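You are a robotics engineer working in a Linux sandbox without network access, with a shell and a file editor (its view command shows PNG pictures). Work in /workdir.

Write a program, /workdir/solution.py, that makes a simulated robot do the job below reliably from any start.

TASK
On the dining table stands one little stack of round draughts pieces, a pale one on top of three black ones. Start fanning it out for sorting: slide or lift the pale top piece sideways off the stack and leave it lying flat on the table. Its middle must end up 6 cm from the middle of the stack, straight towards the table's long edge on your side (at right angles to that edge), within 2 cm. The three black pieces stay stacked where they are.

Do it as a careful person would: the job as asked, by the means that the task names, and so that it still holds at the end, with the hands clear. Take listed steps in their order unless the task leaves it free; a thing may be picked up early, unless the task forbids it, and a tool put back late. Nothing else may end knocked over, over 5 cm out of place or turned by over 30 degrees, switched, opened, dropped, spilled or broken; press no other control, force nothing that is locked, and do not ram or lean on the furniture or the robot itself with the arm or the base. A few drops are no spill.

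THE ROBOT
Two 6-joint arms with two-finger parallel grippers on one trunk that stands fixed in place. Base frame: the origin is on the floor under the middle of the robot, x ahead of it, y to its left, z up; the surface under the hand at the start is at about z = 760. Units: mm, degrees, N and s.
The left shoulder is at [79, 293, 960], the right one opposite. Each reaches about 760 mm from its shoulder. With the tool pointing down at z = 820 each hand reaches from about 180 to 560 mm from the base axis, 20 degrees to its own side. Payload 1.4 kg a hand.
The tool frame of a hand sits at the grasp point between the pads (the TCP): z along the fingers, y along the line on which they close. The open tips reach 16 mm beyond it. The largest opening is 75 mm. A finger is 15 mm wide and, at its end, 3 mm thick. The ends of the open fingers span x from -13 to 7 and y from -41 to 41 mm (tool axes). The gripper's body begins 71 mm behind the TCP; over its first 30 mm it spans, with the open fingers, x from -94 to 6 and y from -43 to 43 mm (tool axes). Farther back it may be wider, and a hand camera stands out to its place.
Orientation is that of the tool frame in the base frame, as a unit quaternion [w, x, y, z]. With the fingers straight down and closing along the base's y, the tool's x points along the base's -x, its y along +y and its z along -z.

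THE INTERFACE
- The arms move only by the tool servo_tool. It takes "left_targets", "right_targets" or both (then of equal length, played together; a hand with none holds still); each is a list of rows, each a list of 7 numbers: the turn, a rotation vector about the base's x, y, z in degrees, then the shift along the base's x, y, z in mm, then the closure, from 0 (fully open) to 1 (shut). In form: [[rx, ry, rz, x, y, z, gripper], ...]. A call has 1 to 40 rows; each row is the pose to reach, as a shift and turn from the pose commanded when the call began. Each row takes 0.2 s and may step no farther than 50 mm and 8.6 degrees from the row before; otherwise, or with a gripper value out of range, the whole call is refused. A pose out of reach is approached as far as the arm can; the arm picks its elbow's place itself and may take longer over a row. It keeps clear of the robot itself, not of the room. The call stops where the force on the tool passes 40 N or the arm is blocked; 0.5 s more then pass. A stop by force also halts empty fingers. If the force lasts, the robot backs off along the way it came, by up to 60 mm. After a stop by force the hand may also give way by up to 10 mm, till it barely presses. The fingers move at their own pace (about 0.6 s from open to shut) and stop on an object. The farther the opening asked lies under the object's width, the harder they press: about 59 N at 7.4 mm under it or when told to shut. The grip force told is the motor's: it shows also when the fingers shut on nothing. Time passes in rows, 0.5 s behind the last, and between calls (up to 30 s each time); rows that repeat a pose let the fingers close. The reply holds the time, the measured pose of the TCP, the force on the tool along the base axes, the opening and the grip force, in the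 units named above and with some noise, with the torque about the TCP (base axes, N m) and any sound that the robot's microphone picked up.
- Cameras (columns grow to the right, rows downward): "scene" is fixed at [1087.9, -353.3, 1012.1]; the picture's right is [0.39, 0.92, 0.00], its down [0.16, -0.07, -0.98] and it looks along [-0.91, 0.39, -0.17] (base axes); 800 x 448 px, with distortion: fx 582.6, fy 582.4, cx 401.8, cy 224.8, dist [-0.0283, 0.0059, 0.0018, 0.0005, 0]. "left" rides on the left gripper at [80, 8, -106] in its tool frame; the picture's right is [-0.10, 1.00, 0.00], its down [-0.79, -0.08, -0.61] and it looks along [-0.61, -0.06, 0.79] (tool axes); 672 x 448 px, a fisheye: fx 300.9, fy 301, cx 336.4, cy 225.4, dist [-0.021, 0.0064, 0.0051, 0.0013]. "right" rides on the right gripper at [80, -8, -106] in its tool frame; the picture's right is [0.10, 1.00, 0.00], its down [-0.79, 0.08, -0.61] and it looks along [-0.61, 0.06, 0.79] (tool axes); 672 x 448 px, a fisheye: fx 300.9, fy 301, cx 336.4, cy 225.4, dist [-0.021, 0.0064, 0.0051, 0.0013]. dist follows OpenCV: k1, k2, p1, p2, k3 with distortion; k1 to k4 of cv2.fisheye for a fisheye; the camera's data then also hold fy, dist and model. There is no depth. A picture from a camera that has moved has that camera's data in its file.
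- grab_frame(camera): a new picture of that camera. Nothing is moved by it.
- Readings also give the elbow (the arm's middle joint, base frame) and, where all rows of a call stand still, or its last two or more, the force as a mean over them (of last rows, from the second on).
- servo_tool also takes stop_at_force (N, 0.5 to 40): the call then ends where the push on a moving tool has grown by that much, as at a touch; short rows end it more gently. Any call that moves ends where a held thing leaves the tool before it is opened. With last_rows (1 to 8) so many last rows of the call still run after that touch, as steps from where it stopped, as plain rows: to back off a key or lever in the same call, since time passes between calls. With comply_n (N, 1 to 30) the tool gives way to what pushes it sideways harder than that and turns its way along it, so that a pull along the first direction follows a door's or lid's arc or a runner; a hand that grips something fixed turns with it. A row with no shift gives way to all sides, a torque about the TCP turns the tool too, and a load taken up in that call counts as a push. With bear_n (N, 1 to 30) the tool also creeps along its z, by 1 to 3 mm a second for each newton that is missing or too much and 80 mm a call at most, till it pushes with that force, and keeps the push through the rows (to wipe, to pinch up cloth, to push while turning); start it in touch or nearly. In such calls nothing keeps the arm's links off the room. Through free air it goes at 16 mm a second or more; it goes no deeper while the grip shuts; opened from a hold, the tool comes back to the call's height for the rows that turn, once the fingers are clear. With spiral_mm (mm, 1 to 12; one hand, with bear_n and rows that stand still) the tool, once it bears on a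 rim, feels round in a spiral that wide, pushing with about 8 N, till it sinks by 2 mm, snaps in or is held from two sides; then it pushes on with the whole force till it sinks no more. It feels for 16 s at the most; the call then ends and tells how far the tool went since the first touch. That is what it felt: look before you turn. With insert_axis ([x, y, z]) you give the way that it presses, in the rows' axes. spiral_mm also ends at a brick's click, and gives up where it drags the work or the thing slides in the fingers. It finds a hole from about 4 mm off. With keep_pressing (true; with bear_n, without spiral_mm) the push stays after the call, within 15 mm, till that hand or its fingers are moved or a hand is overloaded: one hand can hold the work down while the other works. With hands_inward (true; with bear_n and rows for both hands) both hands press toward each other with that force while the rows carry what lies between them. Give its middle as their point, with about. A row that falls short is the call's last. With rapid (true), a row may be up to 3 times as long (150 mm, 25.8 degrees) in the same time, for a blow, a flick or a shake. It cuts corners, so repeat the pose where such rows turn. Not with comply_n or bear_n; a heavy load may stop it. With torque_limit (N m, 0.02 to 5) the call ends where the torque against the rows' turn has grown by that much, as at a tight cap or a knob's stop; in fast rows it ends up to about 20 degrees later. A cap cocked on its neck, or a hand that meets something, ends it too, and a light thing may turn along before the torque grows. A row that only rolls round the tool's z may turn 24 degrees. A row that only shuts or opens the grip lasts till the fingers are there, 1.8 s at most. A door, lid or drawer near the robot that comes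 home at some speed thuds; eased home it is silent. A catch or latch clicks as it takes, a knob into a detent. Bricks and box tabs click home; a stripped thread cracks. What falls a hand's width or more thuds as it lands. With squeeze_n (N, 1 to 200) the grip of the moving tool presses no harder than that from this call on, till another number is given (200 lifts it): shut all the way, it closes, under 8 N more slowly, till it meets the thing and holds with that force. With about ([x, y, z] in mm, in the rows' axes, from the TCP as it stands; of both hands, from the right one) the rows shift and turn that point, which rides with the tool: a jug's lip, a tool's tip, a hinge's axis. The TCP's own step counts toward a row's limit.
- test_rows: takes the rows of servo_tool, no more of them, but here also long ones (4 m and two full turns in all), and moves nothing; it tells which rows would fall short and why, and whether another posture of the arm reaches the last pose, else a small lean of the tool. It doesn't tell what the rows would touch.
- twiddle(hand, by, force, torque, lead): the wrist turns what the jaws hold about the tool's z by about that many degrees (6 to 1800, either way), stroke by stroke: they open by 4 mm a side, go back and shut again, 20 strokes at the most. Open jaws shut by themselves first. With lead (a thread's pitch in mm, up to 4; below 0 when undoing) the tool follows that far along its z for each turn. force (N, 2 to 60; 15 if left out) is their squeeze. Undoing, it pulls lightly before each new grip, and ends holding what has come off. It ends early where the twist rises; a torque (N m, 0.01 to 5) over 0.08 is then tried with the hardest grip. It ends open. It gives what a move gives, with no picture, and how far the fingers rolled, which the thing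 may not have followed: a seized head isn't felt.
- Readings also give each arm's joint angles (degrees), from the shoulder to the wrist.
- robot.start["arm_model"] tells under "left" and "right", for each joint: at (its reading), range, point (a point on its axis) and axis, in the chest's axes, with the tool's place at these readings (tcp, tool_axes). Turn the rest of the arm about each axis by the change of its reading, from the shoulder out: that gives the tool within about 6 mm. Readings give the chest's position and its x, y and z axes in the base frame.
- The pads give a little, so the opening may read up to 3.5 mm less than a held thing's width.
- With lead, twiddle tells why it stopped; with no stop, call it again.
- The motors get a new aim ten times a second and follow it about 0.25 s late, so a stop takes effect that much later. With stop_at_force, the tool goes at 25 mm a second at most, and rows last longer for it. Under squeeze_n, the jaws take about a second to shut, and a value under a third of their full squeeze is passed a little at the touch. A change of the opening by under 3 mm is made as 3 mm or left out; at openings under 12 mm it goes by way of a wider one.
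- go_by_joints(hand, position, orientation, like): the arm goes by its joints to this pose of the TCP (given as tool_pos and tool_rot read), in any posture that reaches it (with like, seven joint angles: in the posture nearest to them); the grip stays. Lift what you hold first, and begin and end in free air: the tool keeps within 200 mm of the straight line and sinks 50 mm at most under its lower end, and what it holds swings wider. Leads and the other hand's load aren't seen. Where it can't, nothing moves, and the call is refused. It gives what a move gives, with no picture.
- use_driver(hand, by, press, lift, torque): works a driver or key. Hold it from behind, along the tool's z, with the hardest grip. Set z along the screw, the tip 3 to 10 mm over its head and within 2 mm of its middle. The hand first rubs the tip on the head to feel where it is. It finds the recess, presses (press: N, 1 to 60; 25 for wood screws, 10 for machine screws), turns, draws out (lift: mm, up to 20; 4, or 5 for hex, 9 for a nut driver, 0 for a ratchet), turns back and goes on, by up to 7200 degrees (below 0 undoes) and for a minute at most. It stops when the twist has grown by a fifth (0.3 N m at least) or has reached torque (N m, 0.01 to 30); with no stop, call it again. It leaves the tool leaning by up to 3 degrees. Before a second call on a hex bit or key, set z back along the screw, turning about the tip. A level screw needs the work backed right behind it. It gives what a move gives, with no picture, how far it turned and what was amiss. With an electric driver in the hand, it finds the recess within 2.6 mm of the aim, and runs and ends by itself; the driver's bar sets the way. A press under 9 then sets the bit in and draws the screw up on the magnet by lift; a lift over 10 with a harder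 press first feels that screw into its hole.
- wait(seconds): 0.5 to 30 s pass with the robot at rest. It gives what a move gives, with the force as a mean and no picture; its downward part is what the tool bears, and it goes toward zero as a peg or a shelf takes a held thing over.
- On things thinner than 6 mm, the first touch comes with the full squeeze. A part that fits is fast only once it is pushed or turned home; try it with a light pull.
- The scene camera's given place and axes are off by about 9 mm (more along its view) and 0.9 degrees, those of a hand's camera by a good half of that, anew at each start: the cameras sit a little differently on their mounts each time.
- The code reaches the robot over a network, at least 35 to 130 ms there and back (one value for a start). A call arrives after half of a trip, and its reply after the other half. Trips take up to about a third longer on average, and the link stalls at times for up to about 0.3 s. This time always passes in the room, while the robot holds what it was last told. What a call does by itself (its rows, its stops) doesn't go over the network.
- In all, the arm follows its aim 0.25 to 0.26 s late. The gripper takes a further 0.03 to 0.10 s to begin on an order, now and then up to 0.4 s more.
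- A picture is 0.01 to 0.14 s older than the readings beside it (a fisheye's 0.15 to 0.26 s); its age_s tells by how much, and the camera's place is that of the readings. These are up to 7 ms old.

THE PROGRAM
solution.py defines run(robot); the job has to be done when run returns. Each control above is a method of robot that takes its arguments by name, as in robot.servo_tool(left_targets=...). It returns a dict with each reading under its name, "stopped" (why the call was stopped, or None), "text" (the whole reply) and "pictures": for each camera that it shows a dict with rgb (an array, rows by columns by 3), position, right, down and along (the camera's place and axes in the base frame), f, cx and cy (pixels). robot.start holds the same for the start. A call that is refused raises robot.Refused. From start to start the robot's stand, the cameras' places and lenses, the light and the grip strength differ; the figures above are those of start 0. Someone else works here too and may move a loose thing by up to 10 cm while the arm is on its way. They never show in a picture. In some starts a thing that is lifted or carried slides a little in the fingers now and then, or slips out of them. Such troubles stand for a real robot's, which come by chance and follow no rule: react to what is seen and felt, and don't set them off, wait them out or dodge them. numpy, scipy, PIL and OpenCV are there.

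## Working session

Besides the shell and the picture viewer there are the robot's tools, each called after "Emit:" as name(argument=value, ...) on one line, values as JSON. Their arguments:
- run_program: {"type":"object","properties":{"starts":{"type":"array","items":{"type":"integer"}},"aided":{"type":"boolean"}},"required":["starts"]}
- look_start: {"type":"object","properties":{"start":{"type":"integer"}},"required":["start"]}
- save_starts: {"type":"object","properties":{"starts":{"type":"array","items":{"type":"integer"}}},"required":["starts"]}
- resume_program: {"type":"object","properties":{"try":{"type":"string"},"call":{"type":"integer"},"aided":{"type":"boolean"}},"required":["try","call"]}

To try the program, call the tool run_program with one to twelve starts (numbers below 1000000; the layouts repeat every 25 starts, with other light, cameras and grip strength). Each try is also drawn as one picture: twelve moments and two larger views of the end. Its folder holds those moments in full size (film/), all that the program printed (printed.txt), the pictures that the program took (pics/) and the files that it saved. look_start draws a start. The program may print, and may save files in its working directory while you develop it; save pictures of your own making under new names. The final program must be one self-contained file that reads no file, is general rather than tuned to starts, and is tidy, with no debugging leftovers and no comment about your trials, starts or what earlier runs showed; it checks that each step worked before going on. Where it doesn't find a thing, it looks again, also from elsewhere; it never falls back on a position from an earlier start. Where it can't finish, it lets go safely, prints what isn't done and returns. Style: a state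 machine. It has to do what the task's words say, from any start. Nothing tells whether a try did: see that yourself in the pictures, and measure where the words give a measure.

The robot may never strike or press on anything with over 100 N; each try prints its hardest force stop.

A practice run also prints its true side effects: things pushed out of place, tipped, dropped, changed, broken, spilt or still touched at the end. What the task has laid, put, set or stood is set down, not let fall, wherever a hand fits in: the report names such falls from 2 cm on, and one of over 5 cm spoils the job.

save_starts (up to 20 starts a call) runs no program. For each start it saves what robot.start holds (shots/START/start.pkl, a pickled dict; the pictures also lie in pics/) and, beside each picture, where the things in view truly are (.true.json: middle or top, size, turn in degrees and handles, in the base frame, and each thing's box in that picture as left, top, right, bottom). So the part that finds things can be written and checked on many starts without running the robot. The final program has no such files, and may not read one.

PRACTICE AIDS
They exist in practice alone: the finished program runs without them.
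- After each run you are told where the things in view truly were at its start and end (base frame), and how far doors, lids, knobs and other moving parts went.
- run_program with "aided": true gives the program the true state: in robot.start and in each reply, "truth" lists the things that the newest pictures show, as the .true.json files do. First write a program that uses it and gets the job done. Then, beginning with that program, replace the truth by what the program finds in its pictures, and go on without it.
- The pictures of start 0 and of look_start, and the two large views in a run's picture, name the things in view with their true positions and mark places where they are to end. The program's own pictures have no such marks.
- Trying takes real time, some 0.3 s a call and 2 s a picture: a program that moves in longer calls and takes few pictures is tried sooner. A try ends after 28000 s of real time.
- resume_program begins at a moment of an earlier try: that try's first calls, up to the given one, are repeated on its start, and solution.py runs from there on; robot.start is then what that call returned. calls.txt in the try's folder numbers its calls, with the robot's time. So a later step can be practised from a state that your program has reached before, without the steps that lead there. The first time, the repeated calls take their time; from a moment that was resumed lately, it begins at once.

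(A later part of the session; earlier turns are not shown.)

View /workdir/runs/016_start111/film.png

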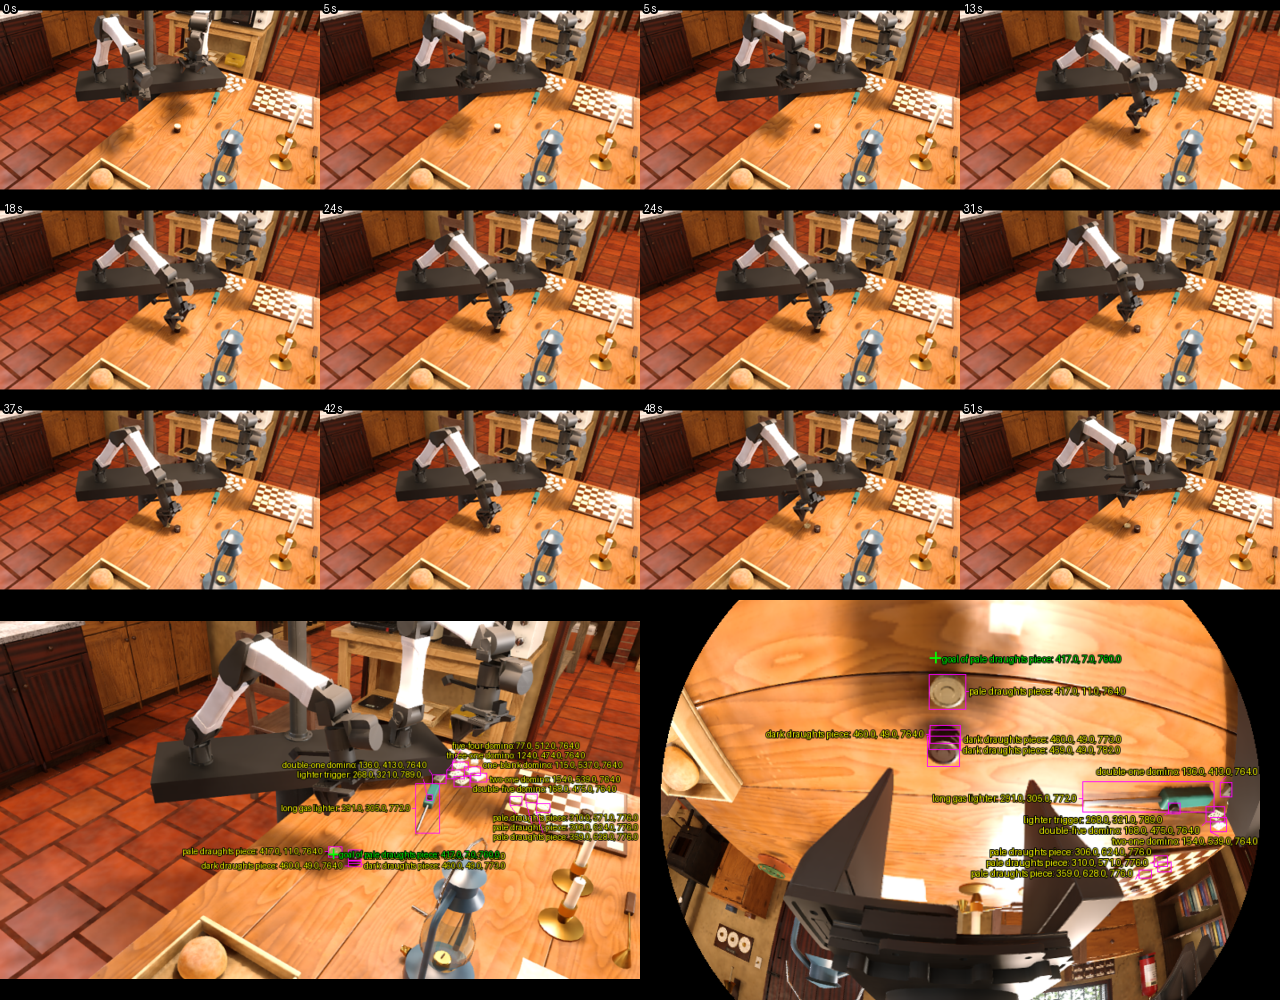

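Emit:
run_program(starts=[1213,4787,9062,23338,57019,81445,130571,264897,399923,512349,777716,945268])

```text
start 1213: the program ran to its end; ended at 53 s after 37 calls; force stops 0; side effects: none; picture: runs/017_start1213/film.png
truly, at the start (base frame, mm): pale draughts piece middle [424.0, 85.0, 791.0], turned -135.0 degrees; dining table top [382.0, 28.0, 760.0], turned -135.0 degrees; dark draughts piece middle [424.0, 85.0, 782.0], turned -135.0 degrees; lighter trigger middle [233.0, 357.0, 789.0], slid to -0.0 (shut 0.0, open 4.0); dark draughts piece middle [424.0, 85.0, 773.0], turned -135.0 degrees; long gas lighter middle [256.0, 341.0, 772.0], turned -35.0 degrees; dark draughts piece middle [424.0, 85.0, 764.0], turned -135.0 degrees; bread roll middle [661.0, -272.0, 791.0]; double-one domino middle [100.0, 449.0, 764.0], turned 134.0 degrees; double-five domino middle [133.0, 510.0, 764.0], turned 121.0 degrees; three-one domino middle [88.0, 509.0, 764.0], turned 102.0 degrees; double-three domino middle [53.0, 482.0, 764.0], turned -85.0 degrees; pale draughts piece middle [275.0, 607.0, 776.0], turned 139.0 degrees; bread tray middle [742.0, -276.0, 782.0], turned -45.0 degrees; tall candle middle [594.0, 566.0, 880.0], turned -135.0 degrees; lantern wick knob middle [712.0, 108.0, 782.0], turned to 0.0 degrees (shut 0.0, open 120.0)
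truly, at the end (base frame, mm): pale draughts piece middle [384.0, 43.0, 764.0], turned -135.0 degrees; dining table top [382.0, 28.0, 760.0], turned -135.0 degrees; dark draughts piece middle [424.0, 85.0, 782.0], turned -135.0 degrees; dark draughts piece middle [424.0, 85.0, 773.0], turned -135.0 degrees; dark draughts piece middle [424.0, 85.0, 764.0], turned -135.0 degrees; lighter trigger middle [233.0, 357.0, 789.0], slid to -0.0 (shut 0.0, open 4.0); long gas lighter middle [256.0, 341.0, 772.0], turned -35.0 degrees; double-one domino middle [100.0, 449.0, 764.0], turned 134.0 degrees; double-five domino middle [133.0, 510.0, 764.0], turned 121.0 degrees; pale draughts piece middle [275.0, 607.0, 776.0], turned 139.0 degrees; three-one domino middle [88.0, 509.0, 764.0], turned 102.0 degrees; double-three domino middle [53.0, 482.0, 764.0], turned -85.0 degrees; two-one domino middle [118.0, 574.0, 764.0], turned 116.0 degrees; pale draughts piece middle [271.0, 659.0, 776.0], turned -146.0 degrees; pale draughts piece middle [324.0, 663.0, 776.0], turned 162.0 degrees; one-blank domino middle [79.0, 573.0, 764.0], turned 107.0 degrees
truly, parts that move: lighter trigger slides from 0 (shut) to 4 (open) mm: -0 at the start, -0 to -0 on the way, -0 at the end; lantern wick knob turns from 0 (shut) to 120 (open) degrees: 0 at the start, 0 to 0 on the way, 0 at the end
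Done: the pale piece lies flat, 59 mm from the stack and 2 mm from its goal.

start 4787: the program ran to its end; ended at 57 s after 42 calls; force stops 0; side effects: none; picture: runs/017_start4787/film.png
truly, at the start (base frame, mm): pale draughts piece middle [495.0, 14.0, 791.0], turned -135.0 degrees; dining table top [453.0, -42.0, 760.0], turned -135.0 degrees; dark draughts piece middle [495.0, 14.0, 782.0], turned -135.0 degrees; lighter trigger middle [303.0, 286.0, 789.0], slid to -0.0 (shut 0.0, open 4.0); long gas lighter middle [326.0, 270.0, 772.0], turned -35.0 degrees; dark draughts piece middle [495.0, 14.0, 773.0], turned -135.0 degrees; dark draughts piece middle [495.0, 14.0, 764.0], turned -135.0 degrees; three-two domino middle [136.0, 316.0, 764.0], turned -120.0 degrees; double-one domino middle [171.0, 378.0, 764.0], turned 134.0 degrees; double-five domino middle [204.0, 440.0, 764.0], turned 121.0 degrees; three-one domino middle [159.0, 438.0, 764.0], turned 102.0 degrees; bread roll middle [732.0, -343.0, 791.0]; two-one domino middle [189.0, 504.0, 764.0], turned 116.0 degrees
truly, at the end (base frame, mm): pale draughts piece middle [453.0, -26.0, 764.0], turned -136.0 degrees; dining table top [453.0, -42.0, 760.0], turned -135.0 degrees; dark draughts piece middle [495.0, 14.0, 782.0], turned -135.0 degrees; dark draughts piece middle [495.0, 14.0, 773.0], turned -135.0 degrees; dark draughts piece middle [495.0, 14.0, 764.0], turned -135.0 degrees; lighter trigger middle [303.0, 286.0, 789.0], slid to -0.0 (shut 0.0, open 4.0); long gas lighter middle [326.0, 270.0, 772.0], turned -35.0 degrees; double-five domino middle [204.0, 440.0, 764.0], turned 121.0 degrees; double-one domino middle [171.0, 378.0, 764.0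], turned 134.0 degrees; three-one domino middle [159.0, 438.0, 764.0], turned 102.0 degrees; pale draughts piece middle [345.0, 536.0, 776.0], turned 139.0 degrees; two-one domino middle [189.0, 504.0, 764.0], turned 116.0 degrees; three-two domino middle [136.0, 316.0, 764.0], turned -120.0 degrees; double-three domino middle [123.0, 411.0, 764.0], turned -85.0 degrees; five-one domino middle [116.0, 353.0, 764.0], turned -134.0 degrees; one-blank domino middle [150.0, 502.0, 764.0], turned 107.0 degrees
truly, parts that move: lighter trigger slides from 0 (shut) to 4 (open) mm: -0 at the start, -0 to -0 on the way, -0 at the end; lantern wick knob turns from 0 (shut) to 120 (open) degrees: 0 at the start, 0 to 0 on the way, 0 at the end
Done: the pale piece lies flat, 60 mm from the stack and 1 mm from its goal.

start 9062: the program ran to its end; ended at 74 s after 57 calls; force stops 0; side effects: none; picture: runs/017_start9062/film.png
truly, at the start (base frame, mm): pale draughts piece middle [495.0, 14.0, 791.0], turned -135.0 degrees; dining table top [453.0, -42.0, 760.0], turned -135.0 degrees; dark draughts piece middle [495.0, 14.0, 782.0], turned -135.0 degrees; lighter trigger middle [303.0, 286.0, 789.0], slid to -0.0 (shut 0.0, open 4.0); dark draughts piece middle [495.0, 14.0, 773.0], turned -135.0 degrees; dark draughts piece middle [495.0, 14.0, 764.0], turned -135.0 degrees; long gas lighter middle [326.0, 270.0, 772.0], turned -35.0 degrees; three-two domino middle [136.0, 316.0, 764.0], turned -120.0 degrees; double-one domino middle [171.0, 378.0, 764.0], turned 134.0 degrees; double-blank domino middle [56.0, 286.0, 764.0], turned -11.0 degrees; double-five domino middle [204.0, 440.0, 764.0], turned 121.0 degrees; three-one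 domino middle [159.0, 438.0, 764.0], turned 102.0 degrees; bread roll middle [732.0, -343.0, 791.0]
truly, at the end (base frame, mm): pale draughts piece middle [455.0, -26.0, 764.0], turned -132.0 degrees; dining table top [453.0, -42.0, 760.0], turned -135.0 degrees; dark draughts piece middle [495.0, 14.0, 782.0], turned -135.0 degrees; dark draughts piece middle [495.0, 14.0, 773.0], turned -135.0 degrees; dark draughts piece middle [495.0, 14.0, 764.0], turned -135.0 degrees; lighter trigger middle [303.0, 286.0, 789.0], slid to -0.0 (shut 0.0, open 4.0); long gas lighter middle [326.0, 270.0, 772.0], turned -35.0 degrees; double-five domino middle [204.0, 440.0, 764.0], turned 121.0 degrees; double-one domino middle [171.0, 378.0, 764.0], turned 134.0 degrees; three-one domino middle [159.0, 438.0, 764.0], turned 102.0 degrees; pale draughts piece middle [345.0, 536.0, 776.0], turned 139.0 degrees; two-one domino middle [189.0, 504.0, 764.0], turned 116.0 degrees; three-two domino middle [136.0, 316.0, 764.0], turned -120.0 degrees; double-three domino middle [123.0, 411.0, 764.0], turned -85.0 degrees; five-one domino middle [116.0, 353.0, 764.0], turned -134.0 degrees; one-blank domino middle [150.0, 502.0, 764.0], turned 107.0 degrees
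truly, parts that move: lighter trigger slides from 0 (shut) to 4 (open) mm: -0 at the start, -0 to -0 on the way, -0 at the end; lantern wick knob turns from 0 (shut) to 120 (open) degrees: 0 at the start, 0 to 0 on the way, 0 at the end
Done: the pale piece lies flat, 57 mm from the stack and 4 mm from its goal.

start 23338: the program ran to its end; ended at 54 s after 41 calls; force stops 0; side effects: none; picture: runs/017_start23338/film.png
truly, at the start (base frame, mm): pale draughts piece middle [424.0, 85.0, 791.0], turned -135.0 degrees; dining table top [382.0, 28.0, 760.0], turned -135.0 degrees; dark draughts piece middle [424.0, 85.0, 782.0], turned -135.0 degrees; dark draughts piece middle [424.0, 85.0, 773.0], turned -135.0 degrees; dark draughts piece middle [424.0, 85.0, 764.0], turned -135.0 degrees; lighter trigger middle [233.0, 357.0, 789.0], slid to -0.0 (shut 0.0, open 4.0); long gas lighter middle [256.0, 341.0, 772.0], turned -35.0 degrees; double-one domino middle [100.0, 449.0, 764.0], turned 134.0 degrees; bread roll middle [661.0, -272.0, 791.0]; lantern wick knob middle [712.0, 108.0, 782.0], turned to 0.0 degrees (shut 0.0, open 120.0); storm lantern globe middle [770.0, 148.0, 881.0], slid to -0.0 (shut 0.0, open 40.0); double-five domino middle [133.0, 510.0, 764.0], turned 121.0 degrees; storm lantern middle [771.0, 149.0, 924.0], turned -55.0 degrees
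truly, at the end (base frame, mm): pale draughts piece middle [383.0, 43.0, 764.0], turned -135.0 degrees; dining table top [382.0, 28.0, 760.0], turned -135.0 degrees; dark draughts piece middle [424.0, 85.0, 782.0], turned -135.0 degrees; dark draughts piece middle [424.0, 85.0, 773.0], turned -135.0 degrees; dark draughts piece middle [424.0, 85.0, 764.0], turned -135.0 degrees; lighter trigger middle [233.0, 357.0, 789.0], slid to -0.0 (shut 0.0, open 4.0); long gas lighter middle [256.0, 341.0, 772.0], turned -35.0 degrees; double-one domino middle [100.0, 449.0, 764.0], turned 134.0 degrees; double-five domino middle [133.0, 510.0, 764.0], turned 121.0 degrees; pale draughts piece middle [274.0, 607.0, 776.0], turned 139.0 degrees; three-one domino middle [88.0, 509.0, 764.0], turned 102.0 degrees; two-one domino middle [118.0, 574.0, 764.0], turned 116.0 degrees; pale draughts piece middle [271.0, 659.0, 776.0], turned -146.0 degrees; pale draughts piece middle [324.0, 663.0, 776.0], turned 162.0 degrees; one-blank domino middle [79.0, 573.0, 764.0], turned 107.0 degrees; five-four domino middle [41.0, 547.0, 764.0], turned -80.0 degrees
truly, parts that move: lighter trigger slides from 0 (shut) to 4 (open) mm: -0 at the start, -0 to -0 on the way, -0 at the end; lantern wick knob turns from 0 (shut) to 120 (open) degrees: 0 at the start, 0 to 0 on the way, 0 at the end; storm lantern globe slides from 0 (shut) to 40 (open) mm: -0 at the start, -0 to -0 on the way, -0 at the end
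Done: the pale piece lies flat, 61 mm from the stack and 2 mm from its goal.

start 57019: the program ran to its end; ended at 59 s after 45 calls; force stops 0; side effects: none; picture: runs/017_start57019/film.png
truly, at the start (base frame, mm): pale draughts piece middle [460.0, 50.0, 791.0], turned -135.0 degrees; dining table top [417.0, -7.0, 760.0], turned -135.0 degrees; dark draughts piece middle [460.0, 50.0, 782.0], turned -135.0 degrees; lighter trigger middle [268.0, 322.0, 789.0], slid to -0.0 (shut 0.0, open 4.0); dark draughts piece middle [460.0, 50.0, 773.0], turned -135.0 degrees; dark draughts piece middle [460.0, 50.0, 764.0], turned -135.0 degrees; long gas lighter middle [291.0, 305.0, 772.0], turned -35.0 degrees; double-one domino middle [136.0, 413.0, 764.0], turned 134.0 degrees; double-five domino middle [168.0, 475.0, 764.0], turned 121.0 degrees
truly, at the end (base frame, mm): pale draughts piece middle [417.0, 11.0, 764.0], turned -135.0 degrees; dining table top [417.0, -7.0, 760.0], turned -135.0 degrees; dark draughts piece middle [460.0, 50.0, 782.0], turned -135.0 degrees; dark draughts piece middle [460.0, 50.0, 773.0], turned -135.0 degrees; dark draughts piece middle [460.0, 50.0, 764.0], turned -135.0 degrees; lighter trigger middle [268.0, 322.0, 789.0], slid to -0.0 (shut 0.0, open 4.0); long gas lighter middle [291.0, 305.0, 772.0], turned -35.0 degrees; double-five domino middle [168.0, 475.0, 764.0], turned 121.0 degrees; double-one domino middle [136.0, 413.0, 764.0], turned 134.0 degrees; pale draughts piece middle [310.0, 571.0, 776.0], turned 139.0 degrees; two-one domino middle [154.0, 539.0, 764.0], turned 116.0 degrees; one-blank domino middle [115.0, 537.0, 764.0], turned 107.0 degrees; pale draughts piece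 middle [306.0, 624.0, 776.0], turned -146.0 degrees; pale draughts piece middle [359.0, 628.0, 776.0], turned 162.0 degrees; lantern wick knob middle [748.0, 72.0, 782.0], turned to 0.0 degrees (shut 0.0, open 120.0); six-one domino middle [73.0, 614.0, 764.0], turned 162.0 degrees
truly, parts that move: lighter trigger slides from 0 (shut) to 4 (open) mm: -0 at the start, -0 to -0 on the way, -0 at the end; lantern wick knob turns from 0 (shut) to 120 (open) degrees: 0 at the start, 0 to 0 on the way, 0 at the end; storm lantern globe slides from 0 (shut) to 40 (open) mm: -0 at the start, -0 to -0 on the way, -0 at the end
Done: the pale piece lies flat, 58 mm from the stack and 3 mm from its goal.

start 81445: the program ran to its end; ended at 53 s after 38 calls; force stops 0; side effects: none; picture: runs/017_start81445/film.png
truly, at the start (base frame, mm): pale draughts piece middle [460.0, 49.0, 791.0], turned -135.0 degrees; dining table top [417.0, -7.0, 760.0], turned -135.0 degrees; dark draughts piece middle [460.0, 49.0, 782.0], turned -135.0 degrees; dark draughts piece middle [460.0, 49.0, 773.0], turned -135.0 degrees; dark draughts piece middle [460.0, 49.0, 764.0], turned -135.0 degrees; lighter trigger middle [268.0, 321.0, 789.0], slid to -0.0 (shut 0.0, open 4.0); long gas lighter middle [291.0, 305.0, 772.0], turned -35.0 degrees; three-two domino middle [100.0, 351.0, 764.0], turned -120.0 degrees; double-one domino middle [136.0, 413.0, 764.0], turned 134.0 degrees; five-one domino middle [81.0, 388.0, 764.0], turned -134.0 degrees; double-five domino middle [168.0, 475.0, 764.0], turned 121.0 degrees; double-three domino middle [88.0, 446.0, 764.0], turned -85.0 degrees; three-one domino middle [124.0, 474.0, 764.0], turned 102.0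 degrees
truly, at the end (base frame, mm): pale draughts piece middle [417.0, 10.0, 764.0], turned -135.0 degrees; dining table top [417.0, -7.0, 760.0], turned -135.0 degrees; dark draughts piece middle [460.0, 49.0, 782.0], turned -135.0 degrees; dark draughts piece middle [460.0, 49.0, 773.0], turned -135.0 degrees; dark draughts piece middle [460.0, 49.0, 764.0], turned -135.0 degrees; lighter trigger middle [268.0, 321.0, 789.0], slid to -0.0 (shut 0.0, open 4.0); long gas lighter middle [291.0, 305.0, 772.0], turned -35.0 degrees; double-five domino middle [168.0, 475.0, 764.0], turned 121.0 degrees; double-one domino middle [136.0, 413.0, 764.0], turned 134.0 degrees; pale draughts piece middle [310.0, 571.0, 776.0], turned 139.0 degrees; three-one domino middle [124.0, 474.0, 764.0], turned 102.0 degrees; three-two domino middle [100.0, 351.0, 764.0], turned -120.0 degrees; five-one domino middle [81.0, 388.0, 764.0], turned -134.0 degrees; two-one domino middle [154.0, 539.0, 764.0], turned 116.0 degrees; double-three domino middle [88.0, 446.0, 764.0], turned -85.0 degrees; one-blank domino middle [115.0, 537.0, 764.0], turned 107.0 degrees
truly, parts that move: lighter trigger slides from 0 (shut) to 4 (open) mm: -0 at the start, -0 to -0 on the way, -0 at the end; lantern wick knob turns from 0 (shut) to 120 (open) degrees: 0 at the start, 0 to 0 on the way, 0 at the end
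Done: the pale piece lies flat, 58 mm from the stack and 4 mm from its goal.

start 130571: the program ran to its end; ended at 56 s after 43 calls; force stops 0; side effects: none; picture: runs/017_start130571/film.png
truly, at the start (base frame, mm): pale draughts piece middle [460.0, 49.0, 791.0], turned -135.0 degrees; dining table top [417.0, -7.0, 760.0], turned -135.0 degrees; dark draughts piece middle [460.0, 49.0, 782.0], turned -135.0 degrees; lighter trigger middle [268.0, 321.0, 789.0], slid to -0.0 (shut 0.0, open 4.0); long gas lighter middle [291.0, 305.0, 772.0], turned -35.0 degrees; dark draughts piece middle [460.0, 49.0, 773.0], turned -135.0 degrees; dark draughts piece middle [460.0, 49.0, 764.0], turned -135.0 degrees; three-two domino middle [100.0, 351.0, 764.0], turned -120.0 degrees; double-one domino middle [136.0, 413.0, 764.0], turned 134.0 degrees; five-one domino middle [81.0, 388.0, 764.0], turned -134.0 degrees; double-five domino middle [168.0, 475.0, 764.0], turned 121.0 degrees; three-one domino middle [124.0, 474.0, 764.0], turned 102.0 degrees; double-three domino middle [88.0, 446.0, 764.0], turned -85.0 degrees; pale draughts piece middle [310.0, 571.0, 776.0], turned 139.0 degrees; two-one domino middle [154.0, 539.0, 764.0], turned 116.0 degrees; lantern wick knob middle [748.0, 72.0, 782.0], turned to 0.0 degrees (shut 0.0, open 120.0)
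truly, at the end (base frame, mm): pale draughts piece middle [417.0, 10.0, 764.0], turned -135.0 degrees; dining table top [417.0, -7.0, 760.0], turned -135.0 degrees; dark draughts piece middle [459.0, 49.0, 782.0], turned -135.0 degrees; dark draughts piece middle [460.0, 49.0, 773.0], turned -135.0 degrees; dark draughts piece middle [460.0, 49.0, 764.0], turned -135.0 degrees; lighter trigger middle [268.0, 321.0, 789.0], slid to -0.0 (shut 0.0, open 4.0); long gas lighter middle [291.0, 305.0, 772.0], turned -35.0 degrees; double-five domino middle [168.0, 475.0, 764.0], turned 121.0 degrees; double-one domino middle [136.0, 413.0, 764.0], turned 134.0 degrees; pale draughts piece middle [310.0, 571.0, 776.0], turned 139.0 degrees; three-one domino middle [124.0, 474.0, 764.0], turned 102.0 degrees; three-two domino middle [100.0, 351.0, 764.0], turned -120.0 degrees; two-one domino middle [154.0, 539.0, 764.0], turned 116.0 degrees; five-one domino middle [81.0, 388.0, 764.0], turned -134.0 degrees; double-three domino middle [88.0, 446.0, 764.0], turned -85.0 degrees; pale draughts piece middle [306.0, 624.0, 776.0], turned -146.0 degrees
truly, parts that move: lighter trigger slides from 0 (shut) to 4 (open) mm: -0 at the start, -0 to -0 on the way, -0 at the end; lantern wick knob turns from 0 (shut) to 120 (open) degrees: 0 at the start, 0 to 0 on the way, 0 at the end
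Done: the pale piece lies flat, 60 mm from the stack and 5 mm from its goal.

start 264897: the program ran to its end; ended at 65 s after 50 calls; force stops 0; side effects: none; picture: runs/017_start264897/film.png
truly, at the start (base frame, mm): pale draughts piece middle [460.0, 50.0, 791.0], turned -135.0 degrees; dining table top [417.0, -7.0, 760.0], turned -135.0 degrees; dark draughts piece middle [460.0, 50.0, 782.0], turned -135.0 degrees; dark draughts piece middle [460.0, 50.0, 773.0], turned -135.0 degrees; dark draughts piece middle [460.0, 50.0, 764.0], turned -135.0 degrees; lighter trigger middle [268.0, 322.0, 789.0], slid to -0.0 (shut 0.0, open 4.0); long gas lighter middle [291.0, 305.0, 772.0], turned -35.0 degrees; three-two domino middle [100.0, 351.0, 764.0], turned -120.0 degrees; double-one domino middle [136.0, 413.0, 764.0], turned 134.0 degrees; double-five domino middle [168.0, 475.0, 764.0], turned 121.0 degrees; double-three domino middle [88.0, 446.0, 764.0], turned -85.0 degrees; three-one domino middle [124.0, 474.0, 764.0], turned 102.0 degrees
truly, at the end (base frame, mm): pale draughts piece middle [419.0, 10.0, 764.0], turned -133.0 degrees; dining table top [417.0, -7.0, 760.0], turned -135.0 degrees; dark draughts piece middle [459.0, 49.0, 782.0], turned -135.0 degrees; dark draughts piece middle [459.0, 49.0, 773.0], turned -135.0 degrees; dark draughts piece middle [460.0, 50.0, 764.0], turned -135.0 degrees; lighter trigger middle [268.0, 322.0, 789.0], slid to -0.0 (shut 0.0, open 4.0); long gas lighter middle [291.0, 305.0, 772.0], turned -35.0 degrees; double-five domino middle [168.0, 475.0, 764.0], turned 121.0 degrees; double-one domino middle [136.0, 413.0, 764.0], turned 134.0 degrees; pale draughts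 piece middle [310.0, 571.0, 776.0], turned 139.0 degrees; three-two domino middle [100.0, 351.0, 764.0], turned -120.0 degrees; three-one domino middle [124.0, 474.0, 764.0], turned 102.0 degrees; two-one domino middle [154.0, 539.0, 764.0], turned 116.0 degrees; double-three domino middle [88.0, 446.0, 764.0], turned -85.0 degrees; one-blank domino middle [115.0, 537.0, 764.0], turned 107.0 degrees; pale draughts piece middle [306.0, 624.0, 776.0], turned -146.0 degrees
truly, parts that move: lighter trigger slides from 0 (shut) to 4 (open) mm: -0 at the start, -0 to -0 on the way, -0 at the end; lantern wick knob turns from 0 (shut) to 120 (open) degrees: 0 at the start, 0 to 0 on the way, 0 at the end
Done: the pale piece lies flat, 55 mm from the stack and 5 mm from its goal.

start 399923: the program ran to its end; ended at 50 s after 37 calls; force stops 0; side effects: none; picture: runs/017_start399923/film.png
truly, at the start (base frame, mm): pale draughts piece middle [460.0, 49.0, 791.0], turned -135.0 degrees; dining table top [417.0, -7.0, 760.0], turned -135.0 degrees; dark draughts piece middle [460.0, 49.0, 782.0], turned -135.0 degrees; lighter trigger middle [268.0, 321.0, 789.0], slid to -0.0 (shut 0.0, open 4.0); dark draughts piece middle [460.0, 49.0, 773.0], turned -135.0 degrees; long gas lighter middle [291.0, 305.0, 772.0], turned -35.0 degrees; dark draughts piece middle [460.0, 49.0, 764.0], turned -135.0 degrees; double-five domino middle [168.0, 475.0, 764.0], turned 121.0 degrees
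truly, at the end (base frame, mm): pale draughts piece middle [417.0, 10.0, 764.0], turned -135.0 degrees; dining table top [417.0, -7.0, 760.0], turned -135.0 degrees; dark draughts piece middle [460.0, 49.0, 782.0], turned -135.0 degrees; dark draughts piece middle [460.0, 49.0, 773.0], turned -135.0 degrees; dark draughts piece middle [460.0, 49.0, 764.0], turned -135.0 degrees; lighter trigger middle [268.0, 321.0, 789.0], slid to -0.0 (shut 0.0, open 4.0); long gas lighter middle [291.0, 305.0, 772.0], turned -35.0 degrees; double-five domino middle [168.0, 475.0, 764.0], turned 121.0 degrees; double-one domino middle [136.0, 413.0, 764.0], turned 134.0 degrees; pale draughts piece middle [310.0, 571.0, 776.0], turned 139.0 degrees; two-one domino middle [154.0, 539.0, 764.0], turned 116.0 degrees; one-blank domino middle [115.0, 537.0, 764.0], turned 107.0 degrees; pale draughts piece middle [306.0, 624.0, 776.0], turned -146.0 degrees; pale draughts piece middle [359.0, 628.0, 776.0], turned 162.0 degrees; lantern wick knob middle [748.0, 72.0, 782.0], turned to 0.0 degrees (shut 0.0, open 120.0); six-two domino middle [51.0, 578.0, 764.0], turned -28.0 degrees
truly, parts that move: lighter trigger slides from 0 (shut) to 4 (open) mm: -0 at the start, -0 to -0 on the way, -0 at the end; lantern wick knob turns from 0 (shut) to 120 (open) degrees: 0 at the start, 0 to 0 on the way, 0 at the end; storm lantern globe slides from 0 (shut) to 40 (open) mm: -0 at the start, -0 to -0 on the way, -0 at the end
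Done: the pale piece lies flat, 59 mm from the stack and 2 mm from its goal.

start 512349: the program ran to its end; ended at 53 s after 40 calls; force stops 0; side effects: none; picture: runs/017_start512349/film.png
truly, at the start (base frame, mm): pale draughts piece middle [460.0, 49.0, 791.0], turned -135.0 degrees; dining table top [417.0, -7.0, 760.0], turned -135.0 degrees; dark draughts piece middle [460.0, 49.0, 782.0], turned -135.0 degrees; dark draughts piece middle [460.0, 49.0, 773.0], turned -135.0 degrees; dark draughts piece middle [460.0, 49.0, 764.0], turned -135.0 degrees; lighter trigger middle [268.0, 321.0, 789.0], slid to -0.0 (shut 0.0, open 4.0); long gas lighter middle [291.0, 305.0, 772.0], turned -35.0 degrees; three-two domino middle [100.0, 351.0, 764.0], turned -120.0 degrees; double-one domino middle [136.0, 413.0, 764.0], turned 134.0 degrees; bread roll middle [696.0, -308.0, 791.0]; five-one domino middle [81.0, 388.0, 764.0], turned -134.0 degrees; double-five domino middle [168.0, 475.0, 764.0], turned 121.0 degrees; lantern wick knob middle [748.0, 72.0, 782.0], turned to 0.0 degrees (shut 0.0, open 120.0); three-one domino middle [124.0, 474.0, 764.0], turned 102.0 degrees; double-three domino middle [88.0, 446.0, 764.0], turned -85.0 degrees; storm lantern globe middle [806.0, 113.0, 881.0], slid to -0.0 (shut 0.0, open 40.0)
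truly, at the end (base frame, mm): pale draughts piece middle [419.0, 9.0, 764.0], turned -135.0 degrees; dining table top [417.0, -7.0, 760.0], turned -135.0 degrees; dark draughts piece middle [460.0, 49.0, 782.0], turned -135.0 degrees; dark draughts piece middle [460.0, 49.0, 773.0], turned -135.0 degrees; dark draughts piece middle [460.0, 49.0, 764.0], turned -135.0 degrees; lighter trigger middle [268.0, 321.0, 789.0], slid to -0.0 (shut 0.0, open 4.0); long gas lighter middle [291.0, 305.0, 772.0], turned -35.0 degrees; double-five domino middle [168.0, 475.0, 764.0], turned 121.0 degrees; double-one domino middle [136.0, 413.0, 764.0], turned 134.0 degrees; pale draughts piece middle [310.0, 571.0, 776.0], turned 139.0 degrees; three-two domino middle [100.0, 351.0, 764.0], turned -120.0 degrees; three-one domino middle [124.0, 474.0, 764.0], turned 102.0 degrees; five-one domino middle [81.0, 388.0, 764.0], turned -134.0 degrees; two-one domino middle [154.0, 539.0, 764.0], turned 116.0 degrees; one-blank domino middle [115.0, 537.0, 764.0], turned 107.0 degrees; pale draughts piece middle [306.0, 624.0, 776.0], turned -146.0 degrees
truly, parts that move: lighter trigger slides from 0 (shut) to 4 (open) mm: -0 at the start, -0 to -0 on the way, -0 at the end; lantern wick knob turns from 0 (shut) to 120 (open) degrees: 0 at the start, 0 to 0 on the way, 0 at the end; storm lantern globe slides from 0 (shut) to 40 (open) mm: -0 at the start, -0 to -0 on the way, -0 at the end
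Done: the pale piece lies flat, 59 mm from the stack and 1 mm from its goal.

start 777716: the program ran to its end; ended at 50 s after 36 calls; force stops 0; side effects: none; picture: runs/017_start777716/film.png
truly, at the start (base frame, mm): pale draughts piece middle [460.0, 49.0, 791.0], turned -135.0 degrees; dining table top [417.0, -7.0, 760.0], turned -135.0 degrees; dark draughts piece middle [460.0, 49.0, 782.0], turned -135.0 degrees; lighter trigger middle [268.0, 321.0, 789.0], slid to -0.0 (shut 0.0, open 4.0); dark draughts piece middle [460.0, 49.0, 773.0], turned -135.0 degrees; dark draughts piece middle [460.0, 49.0, 764.0], turned -135.0 degrees; long gas lighter middle [291.0, 305.0, 772.0], turned -35.0 degrees; three-two domino middle [100.0, 351.0, 764.0], turned -120.0 degrees; double-one domino middle [136.0, 413.0, 764.0], turned 134.0 degrees; double-five domino middle [168.0, 475.0, 764.0], turned 121.0 degrees; bread roll middle [696.0, -308.0, 791.0]; three-one domino middle [124.0, 474.0, 764.0], turned 102.0 degrees; double-three domino middle [88.0, 446.0, 764.0], turned -85.0 degrees; pale draughts piece middle [310.0, 571.0, 776.0], turned 139.0 degrees; two-one domino middle [154.0, 539.0, 764.0], turned 116.0 degrees; lantern wick knob middle [748.0, 72.0, 782.0], turned to 0.0 degrees (shut 0.0, open 120.0)
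truly, at the end (base frame, mm): pale draughts piece middle [417.0, 8.0, 764.0], turned -135.0 degrees; dining table top [417.0, -7.0, 760.0], turned -135.0 degrees; dark draughts piece middle [460.0, 49.0, 782.0], turned -135.0 degrees; dark draughts piece middle [460.0, 49.0, 773.0], turned -135.0 degrees; dark draughts piece middle [460.0, 49.0, 764.0], turned -135.0 degrees; lighter trigger middle [268.0, 321.0, 789.0], slid to -0.0 (shut 0.0, open 4.0); long gas lighter middle [291.0, 305.0, 772.0], turned -35.0 degrees; double-five domino middle [168.0, 475.0, 764.0], turned 121.0 degrees; double-one domino middle [136.0, 413.0, 764.0], turned 134.0 degrees; pale draughts piece middle [310.0, 571.0, 776.0], turned 139.0 degrees; three-one domino middle [124.0, 474.0, 764.0], turned 102.0 degrees; three-two domino middle [100.0, 351.0, 764.0], turned -120.0 degrees; two-one domino middle [154.0, 539.0, 764.0], turned 116.0 degrees; double-three domino middle [88.0, 446.0, 764.0], turned -85.0 degrees; pale draughts piece middle [306.0, 624.0, 776.0], turned -146.0 degrees; one-blank domino middle [115.0, 537.0, 764.0], turned 107.0 degrees
truly, parts that move: lighter trigger slides from 0 (shut) to 4 (open) mm: -0 at the start, -0 to -0 on the way, -0 at the end; lantern wick knob turns from 0 (shut) to 120 (open) degrees: 0 at the start, 0 to 0 on the way, 0 at the end
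Done: the pale piece lies flat, 59 mm from the stack and 2 mm from its goal.

start 945268: the program ran to its end; ended at 53 s after 38 calls; force stops 0; side effects: none; picture: runs/017_start945268/film.png
truly, at the start (base frame, mm): pale draughts piece middle [460.0, 50.0, 791.0], turned -135.0 degrees; dining table top [417.0, -7.0, 760.0], turned -135.0 degrees; dark draughts piece middle [460.0, 50.0, 782.0], turned -135.0 degrees; lighter trigger middle [268.0, 322.0, 789.0], slid to -0.0 (shut 0.0, open 4.0); dark draughts piece middle [460.0, 50.0, 773.0], turned -135.0 degrees; dark draughts piece middle [460.0, 50.0, 764.0], turned -135.0 degrees; long gas lighter middle [291.0, 305.0, 772.0], turned -35.0 degrees; three-two domino middle [100.0, 351.0, 764.0], turned -120.0 degrees; double-one domino middle [136.0, 413.0, 764.0], turned 134.0 degrees; double-five domino middle [168.0, 475.0, 764.0], turned 121.0 degrees; three-one domino middle [124.0, 474.0, 764.0], turned 102.0 degrees; pale draughts piece middle [310.0, 571.0, 776.0], turned 139.0 degrees; two-one domino middle [154.0, 539.0, 764.0], turned 116.0 degrees; lantern wick knob middle [748.0, 72.0, 782.0], turned to 0.0 degrees (shut 0.0, open 120.0); tall candle middle [629.0, 530.0, 880.0], turned -135.0 degrees
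truly, at the end (base frame, mm): pale draughts piece middle [418.0, 10.0, 764.0], turned -135.0 degrees; dining table top [417.0, -7.0, 760.0], turned -135.0 degrees; dark draughts piece middle [459.0, 50.0, 782.0], turned -135.0 degrees; dark draughts piece middle [460.0, 50.0, 773.0], turned -135.0 degrees; dark draughts piece middle [460.0, 50.0, 764.0], turned -135.0 degrees; lighter trigger middle [268.0, 322.0, 789.0], slid to -0.0 (shut 0.0, open 4.0); long gas lighter middle [291.0, 305.0, 772.0], turned -35.0 degrees; double-five domino middle [168.0, 475.0, 764.0], turned 121.0 degrees; double-one domino middle [136.0, 413.0, 764.0], turned 134.0 degrees; pale draughts piece middle [310.0, 571.0, 776.0], turned 139.0 degrees; three-one domino middle [124.0, 474.0, 764.0], turned 102.0 degrees; three-two domino middle [100.0, 351.0, 764.0], turned -120.0 degrees; two-one domino middle [154.0, 539.0, 764.0], turned 116.0 degrees; one-blank domino middle [115.0, 537.0, 764.0], turned 107.0 degrees; pale draughts piece middle [306.0, 624.0, 776.0], turned -146.0 degrees; five-four domino middle [77.0, 512.0, 764.0], turned -80.0 degrees
truly, parts that move: lighter trigger slides from 0 (shut) to 4 (open) mm: -0 at the start, -0 to -0 on the way, -0 at the end; lantern wick knob turns from 0 (shut) to 120 (open) degrees: 0 at the start, 0 to 0 on the way, 0 at the end
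Done: the pale piece lies flat, 60 mm from the stack and 3 mm from its goal.
```

```bash
cd /workdir && md5sum solution.py core.py && ls runs/017_start9062 && cut -c1-170 runs/017_start9062/calls.txt | head -70
```

```text
28da5b45b4221f4e4bf9d1872c6659a4  solution.py
28da5b45b4221f4e4bf9d1872c6659a4  core.py
calls.txt
film
film.png
pics
printed.txt
solution.py
1 3.4 s servo_tool
2 5.8 s servo_tool
3 5.9 s grab_frame
4 6.0 s grab_frame
5 7.8 s servo_tool
6 10.4 s servo_tool
7 10.5 s grab_frame
8 12.6 s servo_tool
9 12.7 s grab_frame
10 14.5 s servo_tool
11 14.6 s grab_frame
12 16.5 s servo_tool
13 17.7 s servo_tool
14 18.9 s servo_tool
15 20.1 s servo_tool
16 21.3 s servo_tool
17 22.5 s servo_tool
18 22.6 s grab_frame
19 25.0 s servo_tool
20 25.1 s grab_frame
21 26.4 s servo_tool
22 27.6 s servo_tool
23 28.8 s servo_tool
24 30.0 s servo_tool
25 31.2 s servo_tool
26 32.4 s servo_tool
27 33.6 s servo_tool
28 34.8 s servo_tool
29 34.9 s grab_frame
30 36.1 s servo_tool
31 37.3 s servo_tool
32 38.5 s servo_tool
33 39.7 s servo_tool
34 40.9 s servo_tool
35 41.0 s grab_frame
36 43.7 s servo_tool
37 44.9 s servo_tool
38 45.0 s grab_frame
39 46.8 s servo_tool
40 48.0 s servo_tool
41 50.6 s servo_tool
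42 53.2 s servo_tool
43 54.8 s servo_tool
44 56.4 s servo_tool
45 58.0 s servo_tool
46 59.6 s servo_tool
47 61.2 s servo_tool
48 62.8 s servo_tool
49 64.4 s servo_tool
50 65.6 s servo_tool
51 67.0 s servo_tool
52 69.6 s servo_tool
53 71.0 s servo_tool
54 72.4 s servo_tool
55 72.5 s grab_frame
56 74.3 s servo_tool
57 74.4 s grab_frame
```

View /workdir/runs/017_start9062/film.png

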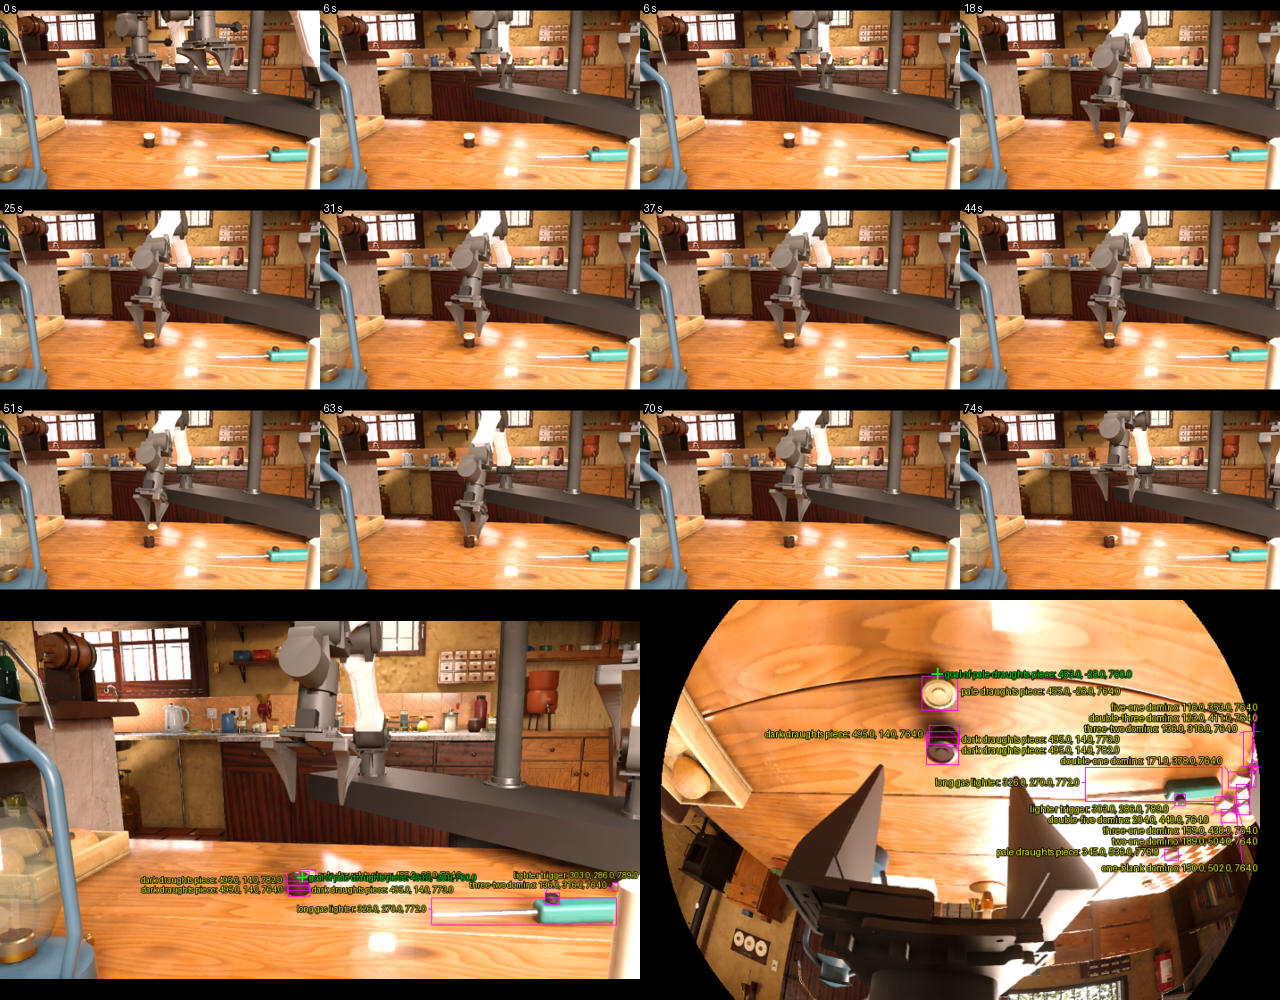

